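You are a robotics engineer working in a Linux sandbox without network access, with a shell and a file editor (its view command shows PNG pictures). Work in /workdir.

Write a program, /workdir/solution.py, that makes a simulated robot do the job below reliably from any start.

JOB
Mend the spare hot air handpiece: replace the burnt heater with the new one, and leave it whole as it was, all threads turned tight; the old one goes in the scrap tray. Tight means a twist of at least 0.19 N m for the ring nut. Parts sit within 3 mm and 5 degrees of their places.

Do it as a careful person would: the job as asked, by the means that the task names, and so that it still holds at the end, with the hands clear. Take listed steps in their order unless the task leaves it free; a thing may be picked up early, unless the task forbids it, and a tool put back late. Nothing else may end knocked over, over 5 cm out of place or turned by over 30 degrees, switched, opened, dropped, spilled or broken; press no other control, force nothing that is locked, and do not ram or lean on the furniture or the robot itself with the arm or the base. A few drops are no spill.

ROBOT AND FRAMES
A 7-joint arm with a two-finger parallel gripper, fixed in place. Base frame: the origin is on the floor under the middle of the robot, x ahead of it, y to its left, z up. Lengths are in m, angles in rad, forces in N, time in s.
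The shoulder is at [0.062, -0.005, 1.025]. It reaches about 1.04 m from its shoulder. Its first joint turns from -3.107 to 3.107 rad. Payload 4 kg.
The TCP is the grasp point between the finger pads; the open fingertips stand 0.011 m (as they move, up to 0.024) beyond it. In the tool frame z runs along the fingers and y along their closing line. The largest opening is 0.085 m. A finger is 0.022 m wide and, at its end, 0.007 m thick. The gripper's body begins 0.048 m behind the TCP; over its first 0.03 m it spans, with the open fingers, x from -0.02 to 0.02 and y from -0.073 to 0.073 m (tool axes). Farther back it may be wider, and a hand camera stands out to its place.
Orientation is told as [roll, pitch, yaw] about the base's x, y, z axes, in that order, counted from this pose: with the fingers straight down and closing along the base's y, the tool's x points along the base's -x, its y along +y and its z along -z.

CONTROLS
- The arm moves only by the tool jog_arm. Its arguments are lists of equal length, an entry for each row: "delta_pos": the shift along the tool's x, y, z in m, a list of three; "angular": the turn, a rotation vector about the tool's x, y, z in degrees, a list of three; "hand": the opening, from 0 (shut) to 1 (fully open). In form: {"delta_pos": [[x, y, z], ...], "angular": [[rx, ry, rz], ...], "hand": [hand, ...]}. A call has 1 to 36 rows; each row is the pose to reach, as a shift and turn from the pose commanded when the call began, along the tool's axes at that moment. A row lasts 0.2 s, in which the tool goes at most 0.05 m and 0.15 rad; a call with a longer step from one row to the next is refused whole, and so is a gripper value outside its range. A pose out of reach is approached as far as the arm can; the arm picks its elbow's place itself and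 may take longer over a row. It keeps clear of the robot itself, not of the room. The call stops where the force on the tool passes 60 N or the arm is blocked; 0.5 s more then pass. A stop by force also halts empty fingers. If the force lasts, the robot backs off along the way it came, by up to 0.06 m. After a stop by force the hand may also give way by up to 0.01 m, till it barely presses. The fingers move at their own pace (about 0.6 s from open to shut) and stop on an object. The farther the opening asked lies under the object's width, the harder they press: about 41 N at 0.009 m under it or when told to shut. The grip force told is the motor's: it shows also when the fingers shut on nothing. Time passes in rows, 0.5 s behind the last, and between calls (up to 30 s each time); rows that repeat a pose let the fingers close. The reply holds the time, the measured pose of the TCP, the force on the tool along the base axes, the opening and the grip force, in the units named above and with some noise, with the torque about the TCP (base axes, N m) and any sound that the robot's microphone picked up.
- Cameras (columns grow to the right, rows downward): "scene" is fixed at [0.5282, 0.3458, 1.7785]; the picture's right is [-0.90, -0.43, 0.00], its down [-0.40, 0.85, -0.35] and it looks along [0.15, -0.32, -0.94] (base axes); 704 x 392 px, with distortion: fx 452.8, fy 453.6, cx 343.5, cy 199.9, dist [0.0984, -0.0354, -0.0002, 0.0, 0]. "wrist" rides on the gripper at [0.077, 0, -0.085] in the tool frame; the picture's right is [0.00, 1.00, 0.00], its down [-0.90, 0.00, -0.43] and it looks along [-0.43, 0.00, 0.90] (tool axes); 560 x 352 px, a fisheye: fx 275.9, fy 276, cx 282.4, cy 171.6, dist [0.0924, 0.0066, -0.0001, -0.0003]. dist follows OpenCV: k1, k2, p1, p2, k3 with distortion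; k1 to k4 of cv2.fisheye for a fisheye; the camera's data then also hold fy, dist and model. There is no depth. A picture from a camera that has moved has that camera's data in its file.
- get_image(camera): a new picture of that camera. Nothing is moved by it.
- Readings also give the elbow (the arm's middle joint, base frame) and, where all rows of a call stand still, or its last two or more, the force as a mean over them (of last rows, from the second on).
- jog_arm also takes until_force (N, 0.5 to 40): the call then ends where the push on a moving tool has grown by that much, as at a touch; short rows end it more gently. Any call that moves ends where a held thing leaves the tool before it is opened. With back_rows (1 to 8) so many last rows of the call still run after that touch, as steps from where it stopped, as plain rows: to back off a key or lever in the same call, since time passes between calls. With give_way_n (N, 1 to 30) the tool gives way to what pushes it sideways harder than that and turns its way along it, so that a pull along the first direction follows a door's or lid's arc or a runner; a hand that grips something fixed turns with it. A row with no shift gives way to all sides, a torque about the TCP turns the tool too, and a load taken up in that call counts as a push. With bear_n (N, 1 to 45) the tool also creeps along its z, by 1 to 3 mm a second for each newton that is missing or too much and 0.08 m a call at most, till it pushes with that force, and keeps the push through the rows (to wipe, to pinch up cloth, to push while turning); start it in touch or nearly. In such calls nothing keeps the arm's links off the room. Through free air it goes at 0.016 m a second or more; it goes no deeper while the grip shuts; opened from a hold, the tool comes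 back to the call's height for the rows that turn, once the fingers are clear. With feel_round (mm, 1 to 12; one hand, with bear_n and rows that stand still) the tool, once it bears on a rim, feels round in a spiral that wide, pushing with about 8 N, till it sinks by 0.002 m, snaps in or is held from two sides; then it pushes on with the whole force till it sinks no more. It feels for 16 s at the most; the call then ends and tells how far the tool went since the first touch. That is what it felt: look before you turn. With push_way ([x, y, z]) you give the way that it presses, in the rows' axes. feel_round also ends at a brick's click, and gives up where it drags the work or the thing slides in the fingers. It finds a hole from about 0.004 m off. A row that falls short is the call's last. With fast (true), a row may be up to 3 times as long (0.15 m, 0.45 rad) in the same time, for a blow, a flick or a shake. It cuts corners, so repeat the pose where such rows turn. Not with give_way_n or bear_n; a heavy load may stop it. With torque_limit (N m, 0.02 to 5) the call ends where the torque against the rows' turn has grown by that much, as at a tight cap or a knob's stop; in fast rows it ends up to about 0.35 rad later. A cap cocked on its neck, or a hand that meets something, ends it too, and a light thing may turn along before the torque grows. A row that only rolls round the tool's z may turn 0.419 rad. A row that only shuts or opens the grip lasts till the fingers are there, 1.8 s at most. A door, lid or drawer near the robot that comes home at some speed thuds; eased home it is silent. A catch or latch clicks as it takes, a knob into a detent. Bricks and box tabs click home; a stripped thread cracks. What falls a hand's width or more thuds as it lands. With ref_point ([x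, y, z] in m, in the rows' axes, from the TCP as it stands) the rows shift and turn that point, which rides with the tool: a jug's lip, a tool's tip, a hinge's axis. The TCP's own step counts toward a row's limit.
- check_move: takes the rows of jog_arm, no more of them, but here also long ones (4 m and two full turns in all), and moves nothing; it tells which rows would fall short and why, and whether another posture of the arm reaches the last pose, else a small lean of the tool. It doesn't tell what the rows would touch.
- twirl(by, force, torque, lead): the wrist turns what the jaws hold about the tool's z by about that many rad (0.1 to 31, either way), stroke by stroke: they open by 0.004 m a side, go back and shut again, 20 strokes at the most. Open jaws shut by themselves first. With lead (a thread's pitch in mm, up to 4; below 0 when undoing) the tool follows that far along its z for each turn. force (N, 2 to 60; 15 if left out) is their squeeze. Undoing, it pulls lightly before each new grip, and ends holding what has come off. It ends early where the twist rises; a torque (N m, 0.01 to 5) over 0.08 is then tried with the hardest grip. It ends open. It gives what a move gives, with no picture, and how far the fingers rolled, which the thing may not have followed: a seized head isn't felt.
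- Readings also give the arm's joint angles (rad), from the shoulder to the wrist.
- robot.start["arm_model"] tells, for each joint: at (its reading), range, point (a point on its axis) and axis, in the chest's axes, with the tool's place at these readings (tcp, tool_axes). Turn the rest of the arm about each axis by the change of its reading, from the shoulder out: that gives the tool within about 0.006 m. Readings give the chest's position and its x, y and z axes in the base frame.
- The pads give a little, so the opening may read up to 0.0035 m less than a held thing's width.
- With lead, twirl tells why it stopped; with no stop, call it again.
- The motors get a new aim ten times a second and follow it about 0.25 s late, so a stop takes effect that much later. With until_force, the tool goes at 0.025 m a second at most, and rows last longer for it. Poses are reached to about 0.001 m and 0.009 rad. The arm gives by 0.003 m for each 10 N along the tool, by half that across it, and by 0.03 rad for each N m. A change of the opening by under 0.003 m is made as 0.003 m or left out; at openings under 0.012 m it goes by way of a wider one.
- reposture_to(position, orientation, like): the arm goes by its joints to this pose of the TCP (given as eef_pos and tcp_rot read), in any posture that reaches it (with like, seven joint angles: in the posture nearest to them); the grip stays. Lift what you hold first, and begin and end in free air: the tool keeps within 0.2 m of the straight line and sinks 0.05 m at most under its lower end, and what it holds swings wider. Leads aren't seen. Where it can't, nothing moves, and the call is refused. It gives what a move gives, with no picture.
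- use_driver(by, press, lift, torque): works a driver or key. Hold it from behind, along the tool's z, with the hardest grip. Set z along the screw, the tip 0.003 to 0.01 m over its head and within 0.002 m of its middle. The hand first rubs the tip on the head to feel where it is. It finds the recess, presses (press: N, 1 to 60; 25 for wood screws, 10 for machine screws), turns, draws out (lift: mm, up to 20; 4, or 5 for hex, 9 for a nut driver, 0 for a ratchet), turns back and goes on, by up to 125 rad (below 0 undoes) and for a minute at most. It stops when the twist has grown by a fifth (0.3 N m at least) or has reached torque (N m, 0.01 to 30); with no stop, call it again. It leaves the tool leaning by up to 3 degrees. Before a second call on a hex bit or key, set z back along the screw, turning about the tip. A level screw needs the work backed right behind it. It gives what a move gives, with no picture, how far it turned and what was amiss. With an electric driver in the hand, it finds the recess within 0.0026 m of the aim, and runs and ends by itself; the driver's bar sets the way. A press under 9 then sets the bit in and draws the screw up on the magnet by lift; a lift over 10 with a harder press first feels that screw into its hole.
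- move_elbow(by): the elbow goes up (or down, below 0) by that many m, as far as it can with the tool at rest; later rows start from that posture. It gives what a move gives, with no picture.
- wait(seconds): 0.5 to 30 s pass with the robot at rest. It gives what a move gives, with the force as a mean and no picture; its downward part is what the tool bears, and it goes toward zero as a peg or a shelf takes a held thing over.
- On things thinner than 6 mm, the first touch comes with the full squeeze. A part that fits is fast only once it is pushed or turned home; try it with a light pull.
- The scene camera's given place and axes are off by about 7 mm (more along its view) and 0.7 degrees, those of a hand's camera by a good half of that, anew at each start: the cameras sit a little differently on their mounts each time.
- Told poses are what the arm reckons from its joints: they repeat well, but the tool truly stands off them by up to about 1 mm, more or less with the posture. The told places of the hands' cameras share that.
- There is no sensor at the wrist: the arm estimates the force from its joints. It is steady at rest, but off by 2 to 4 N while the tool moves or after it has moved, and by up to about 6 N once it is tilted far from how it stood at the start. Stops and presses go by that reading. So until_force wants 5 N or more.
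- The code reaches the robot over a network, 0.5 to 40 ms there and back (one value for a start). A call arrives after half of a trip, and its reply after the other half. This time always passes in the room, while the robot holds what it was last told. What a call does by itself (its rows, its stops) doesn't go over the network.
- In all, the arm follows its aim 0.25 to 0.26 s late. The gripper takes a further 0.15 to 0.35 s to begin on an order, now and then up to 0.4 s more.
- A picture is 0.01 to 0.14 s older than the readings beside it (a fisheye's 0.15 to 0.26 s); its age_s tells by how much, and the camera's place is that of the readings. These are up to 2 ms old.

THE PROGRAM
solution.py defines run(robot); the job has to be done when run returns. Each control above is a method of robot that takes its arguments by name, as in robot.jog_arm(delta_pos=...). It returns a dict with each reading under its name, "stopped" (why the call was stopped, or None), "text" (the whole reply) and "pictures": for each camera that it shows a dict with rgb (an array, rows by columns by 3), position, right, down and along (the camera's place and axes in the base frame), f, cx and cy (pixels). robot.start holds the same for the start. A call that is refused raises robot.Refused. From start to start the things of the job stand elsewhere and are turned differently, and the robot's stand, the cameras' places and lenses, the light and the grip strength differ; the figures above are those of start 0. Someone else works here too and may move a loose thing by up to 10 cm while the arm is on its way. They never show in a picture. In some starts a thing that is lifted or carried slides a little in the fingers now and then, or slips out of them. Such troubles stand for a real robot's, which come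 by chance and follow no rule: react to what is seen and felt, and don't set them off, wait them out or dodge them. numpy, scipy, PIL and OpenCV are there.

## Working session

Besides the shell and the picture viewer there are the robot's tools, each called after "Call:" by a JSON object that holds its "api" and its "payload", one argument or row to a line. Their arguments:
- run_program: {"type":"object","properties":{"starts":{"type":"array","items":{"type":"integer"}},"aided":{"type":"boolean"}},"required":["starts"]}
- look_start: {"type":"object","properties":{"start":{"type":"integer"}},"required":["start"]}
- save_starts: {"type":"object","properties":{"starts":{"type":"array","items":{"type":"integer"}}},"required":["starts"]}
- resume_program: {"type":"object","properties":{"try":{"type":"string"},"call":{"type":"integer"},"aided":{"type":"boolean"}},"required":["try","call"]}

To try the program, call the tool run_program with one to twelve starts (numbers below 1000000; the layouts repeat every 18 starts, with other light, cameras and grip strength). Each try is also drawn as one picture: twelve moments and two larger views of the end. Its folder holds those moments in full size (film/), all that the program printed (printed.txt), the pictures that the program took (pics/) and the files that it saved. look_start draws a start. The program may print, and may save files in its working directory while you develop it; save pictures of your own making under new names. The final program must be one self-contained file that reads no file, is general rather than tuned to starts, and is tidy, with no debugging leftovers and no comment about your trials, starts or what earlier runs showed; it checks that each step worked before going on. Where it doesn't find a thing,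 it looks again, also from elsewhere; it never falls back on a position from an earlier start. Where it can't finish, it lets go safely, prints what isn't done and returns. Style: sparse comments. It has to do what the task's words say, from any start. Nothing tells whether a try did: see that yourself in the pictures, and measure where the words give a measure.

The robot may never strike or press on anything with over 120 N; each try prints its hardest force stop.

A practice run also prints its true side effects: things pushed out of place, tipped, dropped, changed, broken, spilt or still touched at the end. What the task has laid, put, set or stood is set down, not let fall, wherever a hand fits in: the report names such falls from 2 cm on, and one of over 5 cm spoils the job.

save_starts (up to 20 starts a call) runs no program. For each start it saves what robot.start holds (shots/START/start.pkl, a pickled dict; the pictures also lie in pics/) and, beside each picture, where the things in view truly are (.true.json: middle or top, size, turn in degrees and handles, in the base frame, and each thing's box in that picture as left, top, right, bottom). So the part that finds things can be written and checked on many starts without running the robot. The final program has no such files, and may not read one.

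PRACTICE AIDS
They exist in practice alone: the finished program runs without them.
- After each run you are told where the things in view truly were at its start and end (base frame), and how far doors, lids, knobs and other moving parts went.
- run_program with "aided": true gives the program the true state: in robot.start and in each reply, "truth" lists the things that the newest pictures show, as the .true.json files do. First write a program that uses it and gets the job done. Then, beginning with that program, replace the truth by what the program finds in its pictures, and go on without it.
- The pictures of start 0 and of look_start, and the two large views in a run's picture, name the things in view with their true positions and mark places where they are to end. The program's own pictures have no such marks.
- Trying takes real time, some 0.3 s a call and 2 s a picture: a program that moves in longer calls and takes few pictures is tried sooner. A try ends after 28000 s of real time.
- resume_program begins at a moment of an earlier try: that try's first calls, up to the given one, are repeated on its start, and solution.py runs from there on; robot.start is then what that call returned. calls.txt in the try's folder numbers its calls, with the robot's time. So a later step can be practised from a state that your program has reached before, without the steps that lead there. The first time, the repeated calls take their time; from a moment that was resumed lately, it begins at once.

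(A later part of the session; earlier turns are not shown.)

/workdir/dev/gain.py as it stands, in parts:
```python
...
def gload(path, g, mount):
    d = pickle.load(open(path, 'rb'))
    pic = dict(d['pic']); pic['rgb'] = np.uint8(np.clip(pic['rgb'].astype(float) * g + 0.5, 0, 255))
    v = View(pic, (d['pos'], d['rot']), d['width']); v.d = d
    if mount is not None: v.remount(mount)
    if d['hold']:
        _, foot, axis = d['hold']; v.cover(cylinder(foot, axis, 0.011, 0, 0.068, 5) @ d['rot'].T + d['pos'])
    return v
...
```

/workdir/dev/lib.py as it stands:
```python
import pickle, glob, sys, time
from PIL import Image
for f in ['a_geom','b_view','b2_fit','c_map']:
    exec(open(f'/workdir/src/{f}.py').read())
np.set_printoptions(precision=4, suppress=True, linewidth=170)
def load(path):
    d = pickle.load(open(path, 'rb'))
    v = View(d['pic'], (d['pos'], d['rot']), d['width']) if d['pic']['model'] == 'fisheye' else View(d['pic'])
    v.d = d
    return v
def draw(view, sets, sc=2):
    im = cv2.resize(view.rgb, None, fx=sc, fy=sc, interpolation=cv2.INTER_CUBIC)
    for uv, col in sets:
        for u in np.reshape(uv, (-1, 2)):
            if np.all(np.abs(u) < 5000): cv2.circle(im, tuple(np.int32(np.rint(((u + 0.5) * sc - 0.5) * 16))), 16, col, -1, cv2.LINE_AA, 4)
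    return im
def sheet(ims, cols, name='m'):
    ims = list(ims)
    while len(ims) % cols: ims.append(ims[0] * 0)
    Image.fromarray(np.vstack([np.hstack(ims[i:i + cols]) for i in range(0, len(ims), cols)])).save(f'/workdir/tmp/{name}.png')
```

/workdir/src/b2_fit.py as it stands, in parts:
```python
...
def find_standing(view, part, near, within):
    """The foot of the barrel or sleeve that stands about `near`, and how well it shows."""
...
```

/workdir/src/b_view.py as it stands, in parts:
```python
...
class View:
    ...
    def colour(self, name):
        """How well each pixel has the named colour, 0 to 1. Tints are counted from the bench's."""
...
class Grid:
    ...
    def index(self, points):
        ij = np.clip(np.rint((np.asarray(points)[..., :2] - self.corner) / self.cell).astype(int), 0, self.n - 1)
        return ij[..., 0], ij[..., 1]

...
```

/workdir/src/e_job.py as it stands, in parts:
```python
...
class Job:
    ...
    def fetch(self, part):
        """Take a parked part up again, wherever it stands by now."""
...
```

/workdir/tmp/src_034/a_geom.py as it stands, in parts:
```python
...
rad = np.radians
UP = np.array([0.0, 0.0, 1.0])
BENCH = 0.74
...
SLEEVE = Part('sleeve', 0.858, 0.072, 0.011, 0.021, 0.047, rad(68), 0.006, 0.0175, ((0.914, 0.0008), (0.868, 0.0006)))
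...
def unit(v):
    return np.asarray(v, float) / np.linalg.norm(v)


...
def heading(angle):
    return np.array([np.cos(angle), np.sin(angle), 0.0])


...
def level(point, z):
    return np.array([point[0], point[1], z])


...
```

```bash
cd /workdir && cat > dev/gain3.py <<'E'
exec(open('dev/gain.py').read().split("if __name__")[0])
runs = (sorted(glob.glob('runs/038_*')) + sorted(glob.glob('runs/034_*')) + sorted(glob.glob('runs/033_*')))
V={0:[],237:[]}
for d in runs:
    s = pickle.load(open(d + '/state_open.pk', 'rb')); mount = s['arm']['mount']
    fs = sorted(glob.glob(d + '/*fetch.pkl'))[:2]
    v = load(fs[0]); G=np.median(v.soft[v.colour('bench') > 0.8][:, 1])
    for t in V:
        V[t].append([gload(f, t/G if t else 1, mount) for f in fs])
def variant(band, rb, rtop, rout, zt=0.072):
    def marks(part, towards):
        def ring(radius, heights, angles):
            return [radius * heading(towards + rad(a)) + z * UP for z in heights for a in angles]
        return [('tan', ring(0.0105, (0.004, 0.02, 0.036), (-45, 0, 45)),
             ring(0.0135, (0.01, 0.03), (-90, 90)) + ring(0.0135, (0,), (-30, 0, 30))),
            ('pink', ring(rtop, (zt,), range(0, 360, 45)) + ring(rb, band, range(-40, 41, 20)), ring(rout, (zt,), range(90, 271, 30)))]
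    return marks
for args in [((0.066,0.068),0.0105,0.0083,0.0125),((0.065,0.067),0.0105,0.0083,0.0125),((0.0645,0.0665),0.0105,0.0083,0.0125),((0.065,0.067),0.0105,0.0083,0.0135),((0.065,0.067),0.0105,0.0075,0.014),((0.065,0.067),0.0105,0.0083,0.0145)]:
    marks=variant(*args); print(args)
    for t in V:
        for k in (0,1):
            E=[]
            for vs in V[t]:
                v=vs[k]; T=level(v.d['truth']['mica sleeve']['centre'],BENCH)
                at,sc=find_standing(v,SLEEVE,T+[0.002,0.001,0],0.02)
                E.append(((at-T)@unit(level(v.p-T,0))*1000,sc))
            E=np.array(E); print('   ',t,k,'bias %.2f sd %.2f max %.2f  score min %.2f med %.2f'%(E[:,0].mean(),E[:,0].std(),abs(E[:,0]).max(),E[:,1].min(),np.median(E[:,1])))
E
python3 dev/gain3.py
```

```text
((0.066, 0.068), 0.0105, 0.0083, 0.0125)
    0 0 bias -1.96 sd 0.72 max 3.87  score min 0.85 med 0.93
    0 1 bias -1.14 sd 0.86 max 3.07  score min 0.94 med 0.99
    237 0 bias -1.95 sd 0.73 max 3.61  score min 0.54 med 0.88
    237 1 bias -1.30 sd 0.91 max 3.16  score min 0.57 med 0.94
((0.065, 0.067), 0.0105, 0.0083, 0.0125)
    0 0 bias -2.26 sd 0.72 max 3.96  score min 0.84 med 0.92
    0 1 bias -1.28 sd 0.84 max 3.07  score min 0.94 med 0.99
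    237 0 bias -2.32 sd 0.72 max 4.12  score min 0.54 med 0.87
    237 1 bias -1.45 sd 0.89 max 3.19  score min 0.57 med 0.94
((0.0645, 0.0665), 0.0105, 0.0083, 0.0125)
    0 0 bias -2.41 sd 0.73 max 4.14  score min 0.83 med 0.91
    0 1 bias -1.41 sd 0.83 max 3.07  score min 0.94 med 0.98
    237 0 bias -2.51 sd 0.73 max 4.28  score min 0.54 med 0.86
    237 1 bias -1.57 sd 0.87 max 3.19  score min 0.57 med 0.94
((0.065, 0.067), 0.0105, 0.0083, 0.0135)
    0 0 bias -2.23 sd 0.73 max 3.94  score min 0.84 med 0.92
    0 1 bias -1.15 sd 0.82 max 2.55  score min 0.94 med 0.99
    237 0 bias -2.32 sd 0.71 max 4.12  score min 0.55 med 0.87
    237 1 bias -1.40 sd 0.89 max 3.19  score min 0.57 med 0.94
((0.065, 0.067), 0.0105, 0.0075, 0.014)
    0 0 bias -2.37 sd 0.71 max 4.01  score min 0.86 med 0.94
    0 1 bias -1.28 sd 0.78 max 2.68  score min 0.94 med 0.99
    237 0 bias -2.28 sd 0.70 max 3.96  score min 0.55 med 0.89
    237 1 bias -1.40 sd 0.84 max 2.64  score min 0.59 med 0.94
((0.065, 0.067), 0.0105, 0.0083, 0.0145)
    0 0 bias -2.21 sd 0.72 max 3.94  score min 0.84 med 0.92
    0 1 bias -1.12 sd 0.83 max 2.52  score min 0.94 med 0.99
    237 0 bias -2.31 sd 0.70 max 4.12  score min 0.55 med 0.87
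    237 1 bias -1.39 sd 0.89 max 3.19  score min 0.57 med 0.94
```

```bash
cd /workdir && python3 - <<'E'
s=open('dev/gain3.py').read()
i=s.index('for args in'); j=s.index('\n',i)
s=s[:i]+"for args in [((0.068,0.070),0.0105,0.0083,0.0125),((0.069,0.071),0.0105,0.0083,0.0125),((0.068,0.070),0.0105,0.0083,0.0135,0.073),((0.068,0.070),0.0105,0.0083,0.0135,0.072,0.012),((0.069,0.071),0.0105,0.0083,0.0135,0.072,0.012),((0.068,0.070),0.0105,0.0083,0.0135,0.072,0.0115)]:"+s[j:]
s=s.replace("zt=0.072)","zt=0.072,rf=0.0135)").replace("ring(0.0135, (0,), (-30, 0, 30))","ring(rf, (0,), (-30, 0, 30))")
open('dev/gain3.py','w').write(s)
E
python3 dev/gain3.py
```

```text
((0.068, 0.07), 0.0105, 0.0083, 0.0125)
    0 0 bias -1.54 sd 0.77 max 3.73  score min 0.87 med 0.95
    0 1 bias -1.12 sd 0.87 max 3.07  score min 0.94 med 0.99
    237 0 bias -1.19 sd 0.77 max 3.02  score min 0.55 med 0.88
    237 1 bias -0.94 sd 0.94 max 2.34  score min 0.57 med 0.93
((0.069, 0.071), 0.0105, 0.0083, 0.0125)
    0 0 bias -1.44 sd 0.80 max 3.73  score min 0.87 med 0.95
    0 1 bias -1.11 sd 0.87 max 3.07  score min 0.94 med 0.99
    237 0 bias -0.84 sd 0.87 max 2.96  score min 0.54 med 0.86
    237 1 bias -0.59 sd 1.03 max 2.69  score min 0.57 med 0.91
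((0.068, 0.07), 0.0105, 0.0083, 0.0135, 0.073)
    0 0 bias -1.27 sd 0.72 max 2.98  score min 0.85 med 0.93
    0 1 bias 0.02 sd 0.85 max 1.92  score min 0.94 med 0.98
    237 0 bias -0.99 sd 0.71 max 2.64  score min 0.55 med 0.87
    237 1 bias -0.32 sd 0.91 max 2.02  score min 0.57 med 0.94
((0.068, 0.07), 0.0105, 0.0083, 0.0135, 0.072, 0.012)
    0 0 bias -0.94 sd 0.72 max 2.82  score min 0.87 med 0.94
    0 1 bias -0.09 sd 0.74 max 1.57  score min 0.94 med 0.99
    237 0 bias -0.80 sd 0.72 max 2.49  score min 0.54 med 0.88
    237 1 bias -0.04 sd 0.76 max 1.85  score min 0.57 med 0.91
((0.069, 0.071), 0.0105, 0.0083, 0.0135, 0.072, 0.012)
    0 0 bias -0.82 sd 0.73 max 2.82  score min 0.87 med 0.94
    0 1 bias -0.10 sd 0.74 max 1.57  score min 0.94 med 0.99
    237 0 bias -0.50 sd 0.74 max 2.25  score min 0.53 med 0.86
    237 1 bias 0.24 sd 0.85 max 2.89  score min 0.57 med 0.91
((0.068, 0.07), 0.0105, 0.0083, 0.0135, 0.072, 0.0115)
    0 0 bias -0.69 sd 0.71 max 2.53  score min 0.86 med 0.93
    0 1 bias 0.22 sd 0.73 max 1.71  score min 0.94 med 0.98
    237 0 bias -0.58 sd 0.71 max 2.27  score min 0.53 med 0.86
    237 1 bias 0.34 sd 0.76 max 2.55  score min 0.57 med 0.91
```

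```bash
cd /workdir && ls shots | wc -l; python3 - <<'E'
import re,numpy as np
R=[];B=[]
for l in open('tmp/expo.txt'):
    x=re.findall(r'\[([^\]]*)\]',l)[1].split(); R.append(float(x[0])); B.append(float(x[2]))
R=np.array(R);B=np.array(B)
print(np.sort(R)); print(np.sort(B)); print(R.mean(),R.std(),B.mean(),B.std())
E
```

```text
36
[0.74 0.76 0.77 0.78 0.78 0.78 0.78 0.78 0.78 0.8  0.8  0.8  0.8  0.8
 0.81 0.81 0.81 0.81 0.81 0.81 0.81 0.81 0.81 0.81 0.82 0.82 0.82 0.82
 0.82 0.83 0.83 0.83 0.83 0.83 0.83 0.83 0.83 0.83 0.83 0.83 0.84 0.84
 0.84 0.84 0.84 0.84 0.84 0.84 0.85 0.85 0.85 0.85 0.85 0.85 0.85 0.85
 0.85 0.86 0.86 0.86 0.86 0.87 0.87 0.87 0.87 0.87 0.87 0.87 0.87 0.87
 0.87 0.87 0.87 0.87 0.88 0.88 0.88 0.89]
[0.74 0.76 0.77 0.77 0.78 0.78 0.78 0.79 0.79 0.79 0.79 0.79 0.79 0.79
 0.79 0.8  0.8  0.8  0.8  0.8  0.8  0.8  0.8  0.81 0.81 0.81 0.81 0.81
 0.81 0.81 0.81 0.81 0.81 0.82 0.82 0.82 0.82 0.82 0.82 0.82 0.82 0.82
 0.82 0.82 0.82 0.83 0.83 0.83 0.83 0.83 0.83 0.83 0.83 0.84 0.84 0.84
 0.84 0.84 0.85 0.85 0.85 0.85 0.85 0.86 0.86 0.86 0.86 0.86 0.86 0.86
 0.87 0.87 0.87 0.88 0.88 0.89 0.9  0.9 ]
0.8324358974358975 0.03203307174988171 0.8232051282051281 0.032284535860885366
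```

```bash
cd /workdir && ls && ls src dev && wc -l src/* && cat final.sh build.sh && ls runs | tail -5
```

```text
__pycache__
build.sh
dev
final.sh
pics
runs
shots
solution.py
src
start0
tmp
dev:
base.py
card.py
col.py
dbg.py
e1.py
e2.py
e3.py
expo.py
gain.py
gain2.py
gain3.py
k1.py
k2.py
lib.py
mock.py
mont.py
sl1.py
sol_020.py
sub.py
t1.py
t10.py
t11.py
t2.py
t3.py
t4.py
t5.py
t6.py
t7.py
t8.py
t9.py
t_fit.py
t_fit2.py
t_heat.py
t_map.py
t_scene.py
t_tr.py
tray2.py
tray3.py
unused.py
v1
views.py
x1.py
x2.py
x3.py
x4.py
x5.py
x6.py

src:
a_geom.py
b2_fit.py
b_view.py
c_map.py
d_arm.py
e_job.py
  164 src/a_geom.py
  190 src/b2_fit.py
  180 src/b_view.py
   88 src/c_map.py
  142 src/d_arm.py
  782 src/e_job.py
 1546 total
#!/bin/bash
cd /workdir
cat src/a_geom.py src/b_view.py src/b2_fit.py src/c_map.py src/d_arm.py src/e_job.py | grep -v '# dbg$' > solution.py
python3 -m py_compile solution.py
grep -nE "say\(|KEEP|LOG\(|SAVE|truth|LAST|dbg|pickle|open\(" solution.py
awk 'length > 120 {print FILENAME": "FNR": "length}' solution.py
wc solution.py
#!/bin/bash
# usage: build.sh jobfile...
cd /workdir
cat src/a_geom.py src/b_view.py src/b2_fit.py src/c_map.py src/d_arm.py dev/dbg.py "$@" > solution.py
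python3 -m pyflakes solution.py 2>/dev/null || python3 -m py_compile solution.py
039_start309
039_start310
039_start311
039_start312
039_start313
```

```bash
cd /workdir && cat src/a_geom.py src/b_view.py src/b2_fit.py
```

```text
"""Replace the heater of the hot air handpiece.

The ring nut is undone from the side. The barrel is lifted off with the parts that ride on it, then the sleeve
with its air guide; both stand on the bench while the heaters are swapped, and go back in the reverse order.
"""
import re
from collections import namedtuple
from functools import lru_cache
from itertools import product

import cv2
import numpy as np
from scipy import ndimage, special
from scipy.optimize import least_squares
from scipy.spatial.transform import Rotation

rad = np.radians
UP = np.array([0.0, 0.0, 1.0])
BENCH = 0.74
FULL_OPEN = 0.085

# seat: height of the foot in the handpiece; grip: where it is taken, from the foot; tilt: the hand's lean from the
# part's axis; reach: how far beyond the TCP the axis lies; squeeze: the opening asked; rims: the heights at which
# the foot can catch on its way home, each with its play.
Part = namedtuple('Part', 'name seat length radius width grip tilt reach squeeze rims')
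BARREL = Part('barrel', 0.845, 0.125, 0.022, 0.025, 0.074, rad(80), 0.004, 0.0,
              ((0.930, 0.0011), (0.921, 0.0005), (0.858, 0.0007)))
SLEEVE = Part('sleeve', 0.858, 0.072, 0.011, 0.021, 0.047, rad(68), 0.006, 0.0175, ((0.914, 0.0008), (0.868, 0.0006)))
HEATER = Part('heater', 0.846, 0.068, 0.011, 0.016, 0.039, rad(85), 0.010, 0.0, ((0.855, 0.0007),))
NUT_Z, NUT_WIDTH, PITCH = 0.849, 0.042, 0.002

SHOULDER = np.array([0.06, 0.0, 1.025])
UPPER_ARM, FOREARM, HAND = 0.4208, 0.3144, 0.3095
TOOL_DOWN = np.diag([-1.0, 1.0, -1.0])
LENS = np.array([0.077, 0.0, -0.085])
LENS_TILT = rad(25.5)


class Failure(Exception):
    pass


class Slipped(Failure):
    pass


class Unseen(Failure):
    pass


def unit(v):
    return np.asarray(v, float) / np.linalg.norm(v)


def turn(vector):
    return Rotation.from_rotvec(vector).as_matrix()


def rotvec(matrix):
    return Rotation.from_matrix(matrix).as_rotvec()


def heading(angle):
    return np.array([np.cos(angle), np.sin(angle), 0.0])


def bearing(v):
    return np.arctan2(v[1], v[0])


def wrap(angle):
    return (angle + np.pi) % (2 * np.pi) - np.pi


def level(point, z):
    return np.array([point[0], point[1], z])


def apart(a, b):
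    return float(np.hypot(a[0] - b[0], a[1] - b[1]))


def side(azimuth, tilt):
    """Tool axes for a hand that comes from `azimuth`, leaning by `tilt` from the vertical, camera on top."""
    h = heading(azimuth)
    z, x = -h * np.sin(tilt) - UP * np.cos(tilt), UP * np.sin(tilt) - h * np.cos(tilt)
    return np.column_stack([x, np.cross(z, x), z])


def lying(axis, tilt, roll):
    """Tool axes for a hand that comes from above onto a rod along `axis`, with the camera on that side."""
    over = turn(axis * roll) @ unit(UP - axis * axis[2])
    z, x = -axis * np.cos(tilt) - over * np.sin(tilt), axis * np.sin(tilt) - over * np.cos(tilt)
    return np.column_stack([x, np.cross(z, x), z])


def raised(pose, by):
    return pose[0] + by * UP, pose[1]


def cylinder(foot, axis, radius, start, end, rings=2):
    """Points on the outside of a round thing."""
    u = unit(np.cross(axis, [0.3, 1, 0.2]))
    return np.array([foot + s * axis + radius * turn(axis * a) @ u
                     for s in np.linspace(start, end, rings) for a in rad(np.arange(0, 360, 45))])


def looking_at(target, azimuth, tilt, distance, over=0.0):
    """Tool pose that has `target` in the hand camera's picture, by the angle `over` above its middle."""
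    R = side(azimuth, tilt)
    return target - R @ (LENS + distance * np.array([np.sin(over - LENS_TILT), 0, np.cos(over - LENS_TILT)])), R


def finger_tip(opening):
    """How far the fingertips stand beyond the TCP."""
    return 0.024 - 0.013 * (opening / FULL_OPEN) ** 2.5


def between(a, b, step=0.04, swing=0.14):
    (p0, R0), (p1, R1) = a, b
    w = rotvec(R1 @ R0.T)
    n = int(max(1, np.ceil(np.linalg.norm(p1 - p0) / step), np.ceil(np.linalg.norm(w) / swing)))
    return [(p0 + (p1 - p0) * k / n, turn(w * k / n) @ R0) for k in range(1, n + 1)]


def joints(p, R, flip):
    """Joint angles with the elbow up and the sixth joint of sign `flip`; None if out of reach."""
    w = p - HAND * R[:, 2] - SHOULDER
    c = (w @ w - UPPER_ARM ** 2 - FOREARM ** 2) / (2 * UPPER_ARM * FOREARM)
    if abs(c) > 1:
        return None
    q1, q4 = bearing(w), np.arccos(c)
    q2 = np.arctan2(np.hypot(w[0], w[1]), w[2]) - np.arctan2(FOREARM * np.sin(q4), UPPER_ARM + FOREARM * c)
    c1, s1, c2, s2 = np.cos(q1), np.sin(q1), np.cos(q2 + q4), np.sin(q2 + q4)
    M = np.array([[c1 * c2, s1 * c2, -s2], [-s1, c1, 0], [c1 * s2, s1 * s2, c2]]) @ R * [-1, -1, 1]
    return np.array([q1, q2, 0, q4, -np.arctan2(flip * M[1, 2], flip * M[0, 2]),
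                     flip * np.arccos(np.clip(M[2, 2], -1, 1)), -np.arctan2(flip * M[2, 1], -flip * M[2, 0])])


def pose_of(q):
    upper = turn(q[0] * UP) @ turn([0, q[1], 0])
    fore = upper @ turn(-q[2] * UP) @ turn([0, q[3], 0])
    R = fore @ turn(-q[4] * UP) @ turn([0, q[5], 0]) @ turn(-q[6] * UP) * [-1, -1, 1]
    return SHOULDER + UPPER_ARM * upper[:, 2] + FOREARM * fore[:, 2] + HAND * R[:, 2], R


def by_joints(*stops):
    """Poses along straight lines between the joint angles `stops`."""
    poses = [pose_of(stops[0])] + [pose_of(q) for a, b in zip(stops, stops[1:])
                                   for q in np.linspace(a, b, 2 + int(np.linalg.norm(b - a) / 0.11))[1:]]
    return [pose for leg in zip(poses, poses[1:]) for pose in between(*leg, step=0.047)]


def leeway(poses, flip):
    """The least angle left to a joint limit or a singular posture along these poses."""
    least, before = 1.0, None
    for p, R in poses:
        q = joints(p, R, flip)
        if q is None or (before is not None and np.abs(q - before).max() > 2):
            return -1.0
        least = min(least, 2.15 - q[1], q[3] - 0.3, 2.51 - q[3], 2.95 - abs(q[4]), 2.0 - abs(q[5]),
                    abs(q[5]) - 0.25, 2.9 - abs(q[6]))
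        before = q
    return least


# ---------------------------------------------------------------- pictures

class View:
    """A picture with its camera. A hand camera's view also has the tool's pose."""

    def __init__(self, picture, tool=None, opening=FULL_OPEN):
        self.rgb, self.tool = picture['rgb'], tool
        u, _, vt = np.linalg.svd(np.column_stack([picture['right'], picture['down'], picture['along']]))
        self.told = np.array(picture['position'], float), u @ vt
        self.p, self.R = self.told
        self.focal = np.array([picture['f'], picture['fy']])
        self.middle = np.array([picture['cx'], picture['cy']])
        self.dist, self.fisheye = np.array(picture['dist'], float), picture['model'] == 'fisheye'
        self.soft = cv2.GaussianBlur(self.rgb.astype(np.float32), (0, 0), 0.7)
        red, green, _ = np.moveaxis(self.soft, 2, 0)
        # In glare the bench's green burns out before its red does.
        np.maximum(green, 1.17 * red, out=green, where=(green > 251) & (red < 247))
        log = np.log(self.soft + 8)
        tint = np.dstack([log[..., 1] - log[..., 0], log[..., 1] - log[..., 2], log.mean(axis=2)])
        bench = tint[(tint[..., 0] > 0.05) & (tint[..., 0] < 0.35) & (tint[..., 1] > 0.04) & (tint[..., 2] > 4)]
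        if len(bench) > 500:
            bench = bench[bench[:, 0] > np.percentile(bench[:, 0], 90) - 0.06]
            self.tint = tint - np.median(bench, axis=0).astype(np.float32)
        else:
            self.tint = tint - np.float32([0.17, 0.17, 5.0])
        self.covered = np.zeros(self.rgb.shape[:2], np.float32)
        if tool is not None:
            y, tip = opening / 2, finger_tip(opening) + 0.003
            for s in (-1, 1):
                outline = (y - 0.003, tip), (y + 0.011, tip), (y - 0.003, -0.045), (y + 0.03, -0.03), (0.075, -0.05)
                corners = [(x, s * t, z) for x in (-0.015, 0.015) for t, z in outline]
                self.cover(np.array(corners) @ tool[1].T + tool[0])

    def remount(self, error):
        """Correct the told place of the camera by a shift and a turn in the tool's axes."""
        T = self.tool[1]
        self.p, self.R = self.told[0] + T @ error[:3], turn(T @ error[3:]) @ self.told[1]
        return self

    def project(self, points):
        Q = (points - self.p) @ self.R
        d, r = self.dist, np.hypot(Q[..., 0], Q[..., 1]) + 1e-12
        if self.fisheye:
            t = np.arctan2(r, Q[..., 2])
            s = np.minimum(t * t, 2)
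            bent = t * (1 + s * (d[0] + s * (d[1] + s * (d[2] + s * d[3]))))
        else:
            t = r / np.maximum(Q[..., 2], 1e-3)
            s = np.minimum(t * t, 1.2)
            bent = t * (1 + s * (d[0] + s * (d[1] + s * d[4])))
        return Q[..., :2] * (bent / r)[..., None] * self.focal + self.middle

    def inside(self, uv, border=2):
        h, w = self.rgb.shape[:2]
        return np.all((uv > border) & (uv < [w - 1 - border, h - 1 - border]), axis=-1)

    def cover(self, corners):
        """Disregard what lies behind the convex body with these corners."""
        cv2.fillConvexPoly(self.covered, cv2.convexHull(np.int32(self.project(corners))), 1.0)

    def hidden(self, uv):
        return sample(self.covered, uv) > 0.01

    def colour(self, name):
        """How well each pixel has the named colour, 0 to 1. Tints are counted from the bench's."""
        a, b, light = np.moveaxis(self.tint, 2, 0)
        glare = np.clip((self.soft[..., 0] - 230) / 20, 0, 1)
        over = {
            'bench': lambda: [(0.08 - abs(a)) / 0.02, (0.11 - abs(b)) / 0.03, (light + 1.1) / 0.2],
            'orange': lambda: [(-0.42 - a) / 0.1, (-0.62 * a - b) / 0.1],
            'yellow': lambda: [(b - 0.36 + 0.25 * glare) / 0.1, (a + 0.47) / 0.05, (light + 0.5 + b) / 0.2],
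            'white': lambda: [(-0.07 - a) / 0.03, (a + 0.3) / 0.05, (0.14 - b) / 0.05, (b + 0.16) / 0.04,
                              (light + 0.7) / 0.3],
            'gold': lambda: [(b - 0.22) / 0.15, (-0.14 - a) / 0.08],
            'blue': lambda: [(-0.36 - b) / 0.1, (a - 0.03) / 0.08],
            'pink': lambda: [(0.05 * glare - 0.24 - a) / 0.05, (-0.02 - b) / 0.05, (light + 0.7) / 0.2],
            'tan': lambda: [(-0.17 - a) / 0.05, (a + 0.42) / 0.05, (b - 0.08) / 0.06, (0.5 - b) / 0.08],
        }[name]()
        return np.clip(0.5 + 0.5 * np.min(over, axis=0), 0, 1).astype(np.float32)


def sample(image, uv):
    """The image's values at pixel places of any shape; 0 outside it."""
    flat = uv.reshape(-1, 2).astype(np.float32)
    rows = np.resize(flat, (-(-len(flat) // 1024), 1024, 2))
    values = cv2.remap(image, rows, None, cv2.INTER_LINEAR).reshape((-1,) + image.shape[2:])
    return values[:len(flat)].reshape(uv.shape[:-1] + image.shape[2:])


class Grid:
    """Level cells round a point of the bench."""

    def __init__(self, middle, half, cell):
        self.cell, self.n = cell, 2 * int(half / cell) + 1
        self.corner = np.asarray(middle[:2], float) - cell * (self.n // 2)
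        self.xy = self.corner + cell * np.stack(np.mgrid[:self.n, :self.n], axis=-1)

    def points(self, z):
        return np.dstack([self.xy, np.full((self.n, self.n), z)])

    def index(self, points):
        ij = np.clip(np.rint((np.asarray(points)[..., :2] - self.corner) / self.cell).astype(int), 0, self.n - 1)
        return ij[..., 0], ij[..., 1]

    def plan(self, view, colour, z):
        return sample(view.colour(colour) * (1 - view.covered), view.project(self.points(z)))

    def seen(self, view, z):
        return sample(1 - view.covered, view.project(self.points(z)))

    def box(self, length, width, angle, half):
        n = int(half / self.cell)
        x, y = np.mgrid[-n:n + 1, -n:n + 1] * self.cell
        u, v = x * np.cos(angle) + y * np.sin(angle), y * np.cos(angle) - x * np.sin(angle)
        return np.clip(0.5 + np.minimum(length / 2 - abs(u), width / 2 - abs(v)) / self.cell, 0, 1).astype(np.float32)

    def find_box(self, plan, length, width, rim, angles):
        """Score, middle and angle of the rectangle that is best filled and best clear round about."""
        best, half = (-1.0, None, 0.0), np.hypot(length, width) / 2 + 1.5 * rim
        for angle in angles:
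            inner = self.box(length, width, angle, half)
            band = self.box(length + 2 * rim, width + 2 * rim, angle, half) - inner
            score = cv2.filter2D(plan, -1, inner / inner.sum() - band / band.sum(), borderType=cv2.BORDER_CONSTANT)
            at = np.unravel_index(np.argmax(score), score.shape)
            if score[at] > best[0]:
                best = (float(score[at]), level(self.xy[at], BENCH), angle)
        return best


PLATE, PLATE_Z = (0.1105, 0.1005), 0.7495
TRAY, TRAY_Z = (0.14, 0.10), 0.764


def find_plate(views, grid):
    plan = np.max([grid.plan(v, 'orange', PLATE_Z) for v in views], axis=0)
    score, middle, angle = grid.find_box(plan, *PLATE, 0.015, rad(np.arange(0, 180, 4)))
    return (middle, angle) if score > 0.35 else None


def find_tray(views, grid):
    plan = np.max([grid.plan(v, 'yellow', TRAY_Z) for v in views], axis=0)
    plan += 0.3 * (1 - np.max([grid.seen(v, TRAY_Z) for v in views], axis=0))
    score, middle, angle = grid.find_box(plan, *TRAY, 0.015, rad(np.arange(0, 180, 4)))
    return (middle, angle) if score > 0.5 else None


def tray_shows(view, middle, angle):
    """How well what is seen of this place fits the tray, 0 to 1."""
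    grid = Grid(middle, 0.12, 0.003)
    plan, seen = grid.plan(view, 'yellow', TRAY_Z), grid.seen(view, TRAY_Z)
    inner = grid.box(*TRAY, angle, 0.12)
    band = grid.box(*np.add(TRAY, 0.05), angle, 0.12) - inner
    return (plan * inner).sum() / ((seen * inner).sum() + 1) - (plan * band).sum() / ((seen * band).sum() + 1)


def find_scrap(view, middle, angle):
    """The place of a rod that lies in the tray, or None."""
    grid, z = Grid(middle, 0.12, 0.002), BENCH + 0.012
    other = (grid.seen(view, z) - grid.plan(view, 'yellow', z)) * grid.box(*np.subtract(TRAY, 0.015), angle, 0.12)
    score, place, _ = grid.find_box(other, 0.05, 0.014, 0.008, rad(np.arange(0, 180, 15)))
    return place if score > 0.45 else None


def white_rods(view, grid, allowed, count=3):
    """Middles and directions (either way round) of the white rods that show best on the bench."""
    plan = grid.plan(view, 'white', BENCH + 0.009)
    angles, scores = rad(np.arange(0, 180, 10)), []
    for angle in angles:
        inner = grid.box(0.06, 0.013, angle, 0.06)
        band = grid.box(0.1, 0.04, angle, 0.06) - grid.box(0.082, 0.024, angle, 0.06)
        kernel = inner / inner.sum() - 1.5 * band / band.sum()
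        scores.append(cv2.filter2D(plan, -1, kernel, borderType=cv2.BORDER_CONSTANT))
    score, rods = np.max(scores, axis=0) * allowed, []
    while len(rods) < count and score.max() > 0.3:
        at = np.unravel_index(np.argmax(score), score.shape)
        rods.append((level(grid.xy[at], BENCH + 0.009), angles[np.argmax([s[at] for s in scores])]))
        score[np.linalg.norm(grid.xy - grid.xy[at], axis=-1) < 0.04] = 0
    return rods


# ---------------------------------------------------------------- fitting outlines

def signal(view, name):
    r, g, b = np.moveaxis(view.soft, 2, 0)
    if name == 'white':
        red, yellow = -view.tint[..., 0], view.tint[..., 1]
        pale = np.clip(np.minimum(red, np.minimum(0.2 - 0.7 * (red - 0.25), 0.3 - 0.8 * yellow)), 0, 0.2)
        return 100 * pale + 40 * np.log(view.soft.min(axis=2) + 8)
    return {'red': r - g, 'blue': b - r, 'dark': -g}[name]


def plate_outline(view, middle, angle):
    """Points on the plate's outline, with the directions along it and away from it."""
    points, along, outward = [], [], []
    for k in range(4):
        n, t = heading(angle + k * np.pi / 2), heading(angle + (k + 1) * np.pi / 2)
        edge = middle + n * PLATE[k % 2] / 2
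        facing = (view.told[0] - edge) @ n > 0
        for s in np.linspace(-0.04, 0.04, 15):
            points.append(level(edge + s * t, BENCH if facing else PLATE_Z))
            along.append(t)
            outward.append(n)
    return np.array(points), np.array(along), np.array(outward)


def rod_outline(view, origin, axis, start, end, radius, count=8):
    """The same for the two flanks of a round rod, from `start` to `end` along its axis."""
    middles = origin + np.linspace(start, end, count)[:, None] * axis
    sight = view.p - origin - axis * ((view.p - origin) @ axis)
    sine = min(radius / np.linalg.norm(sight), 1)
    flanks = [sine * unit(sight) + s * np.sqrt(1 - sine ** 2) * unit(np.cross(axis, sight)) for s in (-1, 1)]
    return (np.vstack([middles + radius * f for f in flanks]), np.tile(axis, (2 * count, 1)),
            np.repeat(flanks, count, axis=0))


def find_edges(view, image, outline, reach, least):
    """Where `image` falls most steeply across an outline: places, normals, and which of them count."""
    points, along, outward = outline
    uv = view.project(points)
    t = view.project(points + 1e-4 * along) - uv
    n = np.column_stack([t[:, 1], -t[:, 0]]) / np.linalg.norm(t, axis=1)[:, None]
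    n *= np.sign(np.sum(n * (view.project(points + 1e-4 * outward) - uv), axis=1))[:, None]
    steps = np.arange(-reach - 3, reach + 3.01, 0.25)
    places = uv[:, None] + steps[None, :, None] * n[:, None]
    fall = -ndimage.gaussian_filter1d(sample(image, places), 4, axis=1, order=1, mode='nearest')[:, 11:-11] * 4
    rows, k = np.arange(len(uv)), np.clip(fall.argmax(axis=1), 1, fall.shape[1] - 2)
    a, b, c = fall[rows, k - 1], fall[rows, k], fall[rows, k + 1]
    good = (b > least) & (b >= a) & (b >= c) & view.inside(places[:, 0]) & view.inside(places[:, -1])
    offset = steps[11:-11][k] + 0.125 * np.clip((a - c) / np.minimum(a - 2 * b + c, -1e-6), -1, 1)
    return uv + offset[:, None] * n, n, good & ~view.hidden(uv)


def fit(guess, outlines, prior, reaches):
    """Fit parameters to the edges. `outlines(x)` lists (view, image, outline, least contrast); `prior(x)` gives
    further residuals. Gives the parameters and, for each outline, the share of its points that agree."""
    x = np.array(guess, float)
    for reach in reaches:
        edges = [find_edges(view, image, outline, reach, least) for view, image, outline, least in outlines(x)]

        def misses(x):
            return [np.sum((view.project(outline[0]) - uv) * n, axis=1)
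                    for (view, _, outline, _), (uv, n, _) in zip(outlines(x), edges)]

        def residuals(x):
            soft = 0.4 + 0.15 * reach
            near = np.concatenate([m[good] for m, (_, _, good) in zip(misses(x), edges)]) / soft
            return np.concatenate([soft * np.sign(near) * np.sqrt(np.log1p(near ** 2)), prior(x)])

        x = least_squares(residuals, x, x_scale=1e-3, max_nfev=8).x
    return x, np.array([np.mean(good & (abs(m) < 1)) for m, (_, _, good) in zip(misses(x), edges)])


def handpiece_outlines(view, images, middle, angle):
    found = [(view, images['red'], plate_outline(view, middle, angle), 5)]
    if view.told[0][2] > 1.08:
        return found
    foot = level(middle, 0)
    return found + [(view, images['blue'], rod_outline(view, foot, UP, 0.840, 0.856, 0.0212), 5),
                    (view, images['dark'], rod_outline(view, foot, UP, 0.866, 0.892, 0.0186), 5),
                    (view, images['dark'], rod_outline(view, foot, UP, 0.795, 0.820, 0.0182), 3)]


def fit_handpiece(views, middle, angles, doubt):
    """The handpiece's axis and turn, the hand camera's error on its mount, and how well they agree."""
    images = [{name: signal(view, name) for name in ('red', 'blue', 'dark')} for view in views]

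    def outlines(x):
        return [outline for view, image in zip(views, images)
                for outline in handpiece_outlines(view.remount(x[3:]), image, level(x[:2], BENCH), x[2])]

    def prior(x):
        return np.r_[(x[:2] - middle[:2]) / doubt, x[3:] / [0.004, 0.004, 0.008, 0.01, 0.01, 0.01]]

    x, shares = max((fit(np.r_[middle[:2], angle, np.zeros(6)], outlines, prior, (18, 12, 7, 3, 2))
                     for angle in angles), key=lambda found: found[1].mean())
    return level(x[:2], BENCH), x[2], x[3:], shares.mean()


def nut_height(view, middle):
    heights = np.arange(0.82, 0.885, 0.0005)
    angles = bearing(view.p - middle) + np.linspace(-0.8, 0.8, 9)
    front = level(middle, 0) + [NUT_WIDTH / 2 * heading(angle) for angle in angles]
    blue = sample(view.colour('blue'), view.project(front[:, None] + heights[:, None] * UP)).mean(axis=0)
    return blue @ heights / (blue.sum() + 1e-6)


def end_outline(view, middle, away, radius, count=7):
    """The near rim of a rod's end, which faces `away`."""
    sight = view.p - middle
    near = unit(sight - away * (sight @ away))
    spokes = np.array([turn(away * a) @ near for a in np.linspace(-0.7, 0.7, count)])
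    return middle + radius * spokes, np.cross(away, spokes), np.tile(away, (count, 1))


# middle: of its length; axis: from the brass pin to the top; agreement: with the pictures, 0 to 1.
Lying = namedtuple('Lying', 'middle axis agreement')
RESTING = rad(-2.8)


def sloping(angle, slope):
    return np.cos(slope) * heading(angle) + np.sin(slope) * UP


def fit_heater(views, middle, axis, flat=True, reaches=(6, 4, 2)):
    images = [signal(view, 'white') for view in views]

    def outlines(x):
        d = sloping(*x[3:])
        tip = x[:3] - d * HEATER.length / 2
        return [(view, image, outline, 2) for view, image in zip(views, images) for outline in (
            rod_outline(view, tip, d, 0.027, 0.06, 0.0073, 12), rod_outline(view, tip, d, 0.0072, 0.0085, 0.0107, 2),
            end_outline(view, tip + d * HEATER.length, d, 0.008), end_outline(view, tip + d * 0.0062, -d, 0.0107))]

    def prior(x):
        return np.array([(x[2] - BENCH - 0.009) / 0.0002, (x[4] - RESTING) / 0.004]) / (1 if flat else 50)

    x, shares = fit(np.r_[middle, bearing(axis), np.arcsin(axis[2])], outlines, prior, reaches)
    return Lying(x[:3], sloping(*x[3:]), shares.mean())


def brass(view, heater):
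    """How clearly the pin shows at its end of the heater."""
    across = unit(np.cross(heater.axis, UP))
    pin = np.array([[heater.middle - s * heater.axis + t * across for t in np.arange(-0.005, 0.0051, 0.001)]
                    for s in np.arange(0.028, 0.046, 0.001)])
    return ndimage.uniform_filter(sample(view.colour('gold'), view.project(pin)), 3).max()


def find_heater(view, grid, allowed):
    found = []
    for middle, angle in white_rods(view, grid, allowed):
        for turned in (0, np.pi):
            axis = sloping(angle + turned, RESTING)
            heater = max((fit_heater([view], middle + shift * heading(angle), axis) for shift in (-0.004, 0.004)),
                         key=lambda fitted: fitted.agreement)
            found.append((heater.agreement + 0.3 * brass(view, heater), heater))
    score, heater = max(found, key=lambda pair: pair[0], default=(0, None))
    return heater if score > 0.7 else None


def marks(part, towards):
    """Colours with the points, from the foot of a standing part, that should and should not show them."""
    def ring(radius, heights, angles):
        return [radius * heading(towards + rad(a)) + z * UP for z in heights for a in angles]

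    if part is BARREL:
        return [('blue', ring(0.021, (0.005, 0.014, 0.022), (-60, -30, 0, 30, 60)),
                 ring(0.025, (0.01, 0.018), (-90, 90)) + ring(0.024, (0.002,), (-30, 0, 30))
                 + ring(0.0186, (0.042,), (0,)))]
    return [('tan', ring(0.0105, (0.004, 0.02, 0.036), (-45, 0, 45)),
             ring(0.0135, (0.01, 0.03), (-90, 90)) + ring(0.012, (0,), (-30, 0, 30))),
            ('pink', ring(0.0083, (0.072,), range(0, 360, 45)) + ring(0.0105, (0.068, 0.07), range(-40, 41, 20)),
             ring(0.0135, (0.072,), range(90, 271, 30)))]


def find_standing(view, part, near, within):
    """The foot of the barrel or sleeve that stands about `near`, or None."""
    colours = {name: view.colour(name) * (1 - view.covered) for name, _, _ in marks(part, 0)}
    foot = near
    for half, cell in ((within, 0.002), (0.006, 0.0004)):
        feet = Grid(foot, half, cell).points(near[2]).reshape(-1, 1, 3)
        score = np.mean([sample(colours[name], view.project(feet + on)).mean(axis=1)
                         - sample(colours[name], view.project(feet + off)).mean(axis=1)
                         for name, on, off in marks(part, bearing(view.p - foot))], axis=0)
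        foot = feet[score > score.max() - 0.04, 0]
        foot = foot[np.linalg.norm(foot - feet[score.argmax()], axis=1) < 0.01].mean(axis=0)
    find_standing.score = score.max()  # dbg
    return foot if score.max() > 0.47 else None
```

```bash
cd /workdir && cat src/c_map.py src/d_arm.py
```

```text
# ---------------------------------------------------------------- room to move

@lru_cache
def tool_points(opening):
    """Points on the outside of the fingers, and of the rest of the hand and wrist, in the tool's axes."""
    y, tip = opening / 2, finger_tip(opening)
    fingers = [(x, s * (y + t), z) for s in (-1, 1) for x in (-0.011, 0, 0.011)
               for z, thick in ((tip, 0.007), (tip - 0.012, 0.008), (tip - 0.025, 0.012), (tip - 0.04, 0.02))
               for t in (0, thick)]
    wide = min(0.073, y + 0.04)
    body = [(x, s, z) for x in (-0.02, 0.02) for s in np.linspace(-wide, wide, 7) for z in (-0.05, -0.065, -0.08)]
    body += [(0.047 * np.cos(a), 0.047 * np.sin(a), z)
             for a in rad(np.arange(0, 360, 36)) for z in np.arange(-0.10, -0.37, -0.026)]
    body += [(x, s, z) for x in (0.055, 0.078, 0.1) for s in (-0.022, 0, 0.022) for z in (-0.075, -0.115)]
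    body += [(0.085, s, z) for s in (-0.047, 0, 0.047) for z in (-0.145, -0.19)]
    return np.array(fingers), np.array(body)


class Bench:
    """Heights over the bench, made from where the pictures show its bare top."""

    def __init__(self, middle):
        self.grid = Grid(middle, 0.62, 0.004)
        self.bare = np.zeros((self.grid.n,) * 2, bool)
        self.posts = {}
        self.height = np.full(self.bare.shape, 0.985)
        self.refresh()

    def add(self, view):
        self.bare |= self.grid.plan(view, 'bench', BENCH) > 0.7

    def update(self):
        cell = self.grid.cell
        labels, _ = ndimage.label(ndimage.binary_opening(self.bare, iterations=2))
        top = labels == 1 + np.argmax(np.bincount(labels.ravel())[1:])
        hull = cv2.convexHull(self.grid.xy[top].astype(np.float32))
        hull = cv2.approxPolyDP(hull, 0.006, True)[:, 0].astype(float)
        self.from_edge = np.full(top.shape, 1.0)
        floor = np.zeros_like(top)
        for a, b in zip(hull, np.roll(hull, 1, axis=0)):
            inward = unit([b[1] - a[1], a[0] - b[0]])
            inward *= np.sign((hull.mean(axis=0) - a) @ inward)
            depth = (self.grid.xy - a) @ inward
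            self.from_edge = np.minimum(self.from_edge, depth)
            if a @ inward > -0.3:
                floor |= depth < 0.015
        self.taken = ndimage.binary_opening(~self.bare & ~floor)
        # Small things are low; anything large may rise as steeply as the leaflet.
        labels, _ = ndimage.label(ndimage.binary_opening(self.taken, iterations=3))
        thick = ndimage.distance_transform_edt(labels > 0) * cell
        large = np.isin(labels, np.unique(labels[thick > 0.085]))
        self.height = BENCH + np.where(large, np.minimum(0.03 + 1.9 * thick, 0.27), 0.035 * self.taken)
        self.refresh()

    def post(self, name, at=None, radius=0.0, top=0.0):
        """Note, or with no place forget, an upright thing."""
        self.posts.pop(name, None)
        if at is not None:
            self.posts[name] = (np.array(at[:2]), radius, top)
        self.refresh()

    def refresh(self):
        height = self.height.copy()
        for at, radius, top in self.posts.values():
            near = np.linalg.norm(self.grid.xy - at, axis=-1) < radius
            height[near] = np.maximum(height[near], top)
        self.fine = height
        self.coarse = ndimage.grey_dilation(height, footprint=np.hypot(*np.mgrid[-3:4, -3:4]) <= 3)

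    def room(self):
        """Each cell's distance from the nearest thing."""
        return ndimage.distance_transform_edt(self.fine < BENCH + 0.001) * self.grid.cell

    def clearance(self, poses, opening, fingers=True, load=None):
        """The least height of the hand, and of the points `load` that it carries, over what is under it."""
        tips, body = tool_points(opening)
        if load is not None:
            body = np.vstack([body, load])
        least = 1.0
        for p, R in poses:
            P = body @ R.T + p
            least = min(least, (P[:, 2] - self.coarse[self.grid.index(P)]).min() - 0.006)
            if fingers:
                P = tips @ R.T + p
                least = min(least, (P[:, 2] - self.fine[self.grid.index(P)]).min())
        return least


# ---------------------------------------------------------------- the arm

class Arm:
    """Moves to poses in the base frame. `p` and `R` are the commanded pose, `pos` and `rot` the measured one."""

    def __init__(self, robot):
        self.robot, self.reply = robot, robot.start
        self.opening = FULL_OPEN
        self.hold = None
        self.heater_fast = True
        self.mount = np.zeros(6)
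        self.sync()

    pos = property(lambda self: np.array(self.reply['eef_pos'], float))
    rot = property(lambda self: Rotation.from_euler('xyz', self.reply['tcp_rot']).as_matrix() @ TOOL_DOWN)
    width = property(lambda self: self.reply['grip_width'])
    flip = property(lambda self: 1 if self.reply['joint angles'][5] > 0 else -1)
    pose = property(lambda self: (self.p, self.R))
    foot = property(lambda self: self.pos + self.rot @ self.hold.foot)

    def sync(self):
        self.p, self.R = self.pos, self.rot

    def note(self, reply):
        """Take in a reply. The heater snaps as its socket takes it, and pops as it comes loose."""
        self.reply = reply
        for sound in re.findall('snap|pop', ' '.join(re.findall('heard.*', reply['text']))):
            self.heater_fast = sound == 'snap'
        LOG(self)  # dbg
        if reply['stopped']:
            self.sync()
        return reply['stopped']

    def check_hold(self):
        if self.hold and (self.reply['grip_force'] < 3 or self.width < self.hold.width - 0.0022):
            part, self.hold = self.hold.part, None
            raise Slipped(f'the {part.name} slipped out of the fingers')

    def rows(self, poses, openings=None, **options):
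        """Run the poses as rows; gives why they were stopped, or None."""
        openings = openings or [self.opening] * len(poses)
        for k in range(0, len(poses), 36):
            part = poses[k:k + 36]
            self.opening = openings[k:k + 36][-1]
            stopped = self.note(self.robot.jog_arm(
                delta_pos=[(self.R.T @ (p - self.p)).tolist() for p, _ in part],
                angular=[np.degrees(rotvec(self.R.T @ R)).tolist() for _, R in part],
                hand=[min(opening / FULL_OPEN, 1.0) for opening in openings[k:k + 36]], **options))
            if not stopped:
                self.p, self.R = part[-1]
                if np.linalg.norm(self.pos - self.p) > 0.025 or np.linalg.norm(rotvec(self.rot @ self.R.T)) > 0.07:
                    self.sync()
                    stopped = 'the arm fell short'
            self.check_hold()
            if stopped:
                return stopped
        return None

    def follow(self, poses, openings=None):
        stopped = self.rows(poses, openings)
        if stopped:
            raise Failure(f'a move was cut short: {stopped}')

    def move(self, p, R=None, step=0.04):
        self.follow(between(self.pose, (p, self.R if R is None else R), step))

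    def shift(self, by, step=0.04):
        self.move(self.p + by, step=step)

    def touch(self, p, force=5, step=0.005):
        """Go towards `p` until something is met; tells whether it was."""
        return bool(self.rows(between(self.pose, (p, self.R), step), until_force=force))

    def swing(self, q):
        """Change to the posture with the joint angles `q`; tells whether the arm could."""
        p, R = pose_of(q)
        angles = Rotation.from_matrix(R @ TOOL_DOWN).as_euler('xyz')
        try:
            self.note(self.robot.reposture_to(position=p.tolist(), orientation=angles.tolist(), like=q.tolist()))
        except self.robot.Refused:
            say('swing refused', self.reply['joint angles'], q)  # dbg
            return False
        self.sync()
        self.check_hold()
        return self.flip * q[5] > 0 and np.linalg.norm(self.pos - p) < 0.01

    def settle(self, p, R, point=np.zeros(3)):
        """Bring `point`, given in the tool's axes, to `p`, and correct the commanded pose by what is missing.
        The arm does not follow steps of under a millimetre, so each further try comes anew from above."""
        goal = p - R @ point, R
        for k in range(7):
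            self.follow(between(self.pose, goal, 0.02) if k == 0 else [raised(goal, 0.0025), goal])
            error = self.pos + self.rot @ point - p
            near = np.hypot(*error[:2]) < 0.00035 * (1 + k / 6) and abs(error[2]) < 0.001
            share = 0.8 if np.linalg.norm(error) > 0.0009 else 0.45
            self.R = turn(rotvec(self.rot @ R.T) * 0.3) @ R
            self.p = p + share * error - self.R @ point
            if near:
                break

    def plumb(self, line, z, step, **options):
        """Take the held part's foot up or down to the height `z`, keeping it over the point `line`.
        Gives why that was stopped, or None."""
        start = self.foot[2]
        for k, height in enumerate(np.linspace(start, z, 2 + int(abs(z - start) / 0.03))[1:]):
            if k:
                self.p = self.p + 0.5 * level(self.foot - line, 0)
            goal = level(line, height) - self.R @ self.hold.foot, self.R
            stopped = self.rows(between(self.pose, goal, step), **options)
            if stopped:
                return stopped
        return None

    def lower(self, line, z):
        """Lower the held part's foot to the height `z`. If it comes to rest before, gives where."""
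        while self.plumb(line, z, 0.005, until_force=5):
            foot = self.foot
            self.shift(-0.002 * UP)
            if foot[2] - self.foot[2] < 0.001:
                self.shift(0.002 * UP)
                return foot
            if self.foot[2] < z + 0.001:
                break
        return None

    def fingers(self, *openings):
        if openings != (self.opening,):
            self.follow([self.pose] * len(openings), list(openings))

    def look(self, camera='wrist'):
        self.note(self.robot.wait(seconds=0.5))
        reply = self.robot.get_image(camera=camera)
        picture = reply['pictures'][camera]
        SAVE(self, reply, picture)  # dbg
        if camera == 'scene':
            return View(picture)
        view = View(picture, (self.pos, self.rot), self.width).remount(self.mount)
        if self.hold:
            view.cover(self.hold.points() @ self.rot.T + self.pos)
        return view
```

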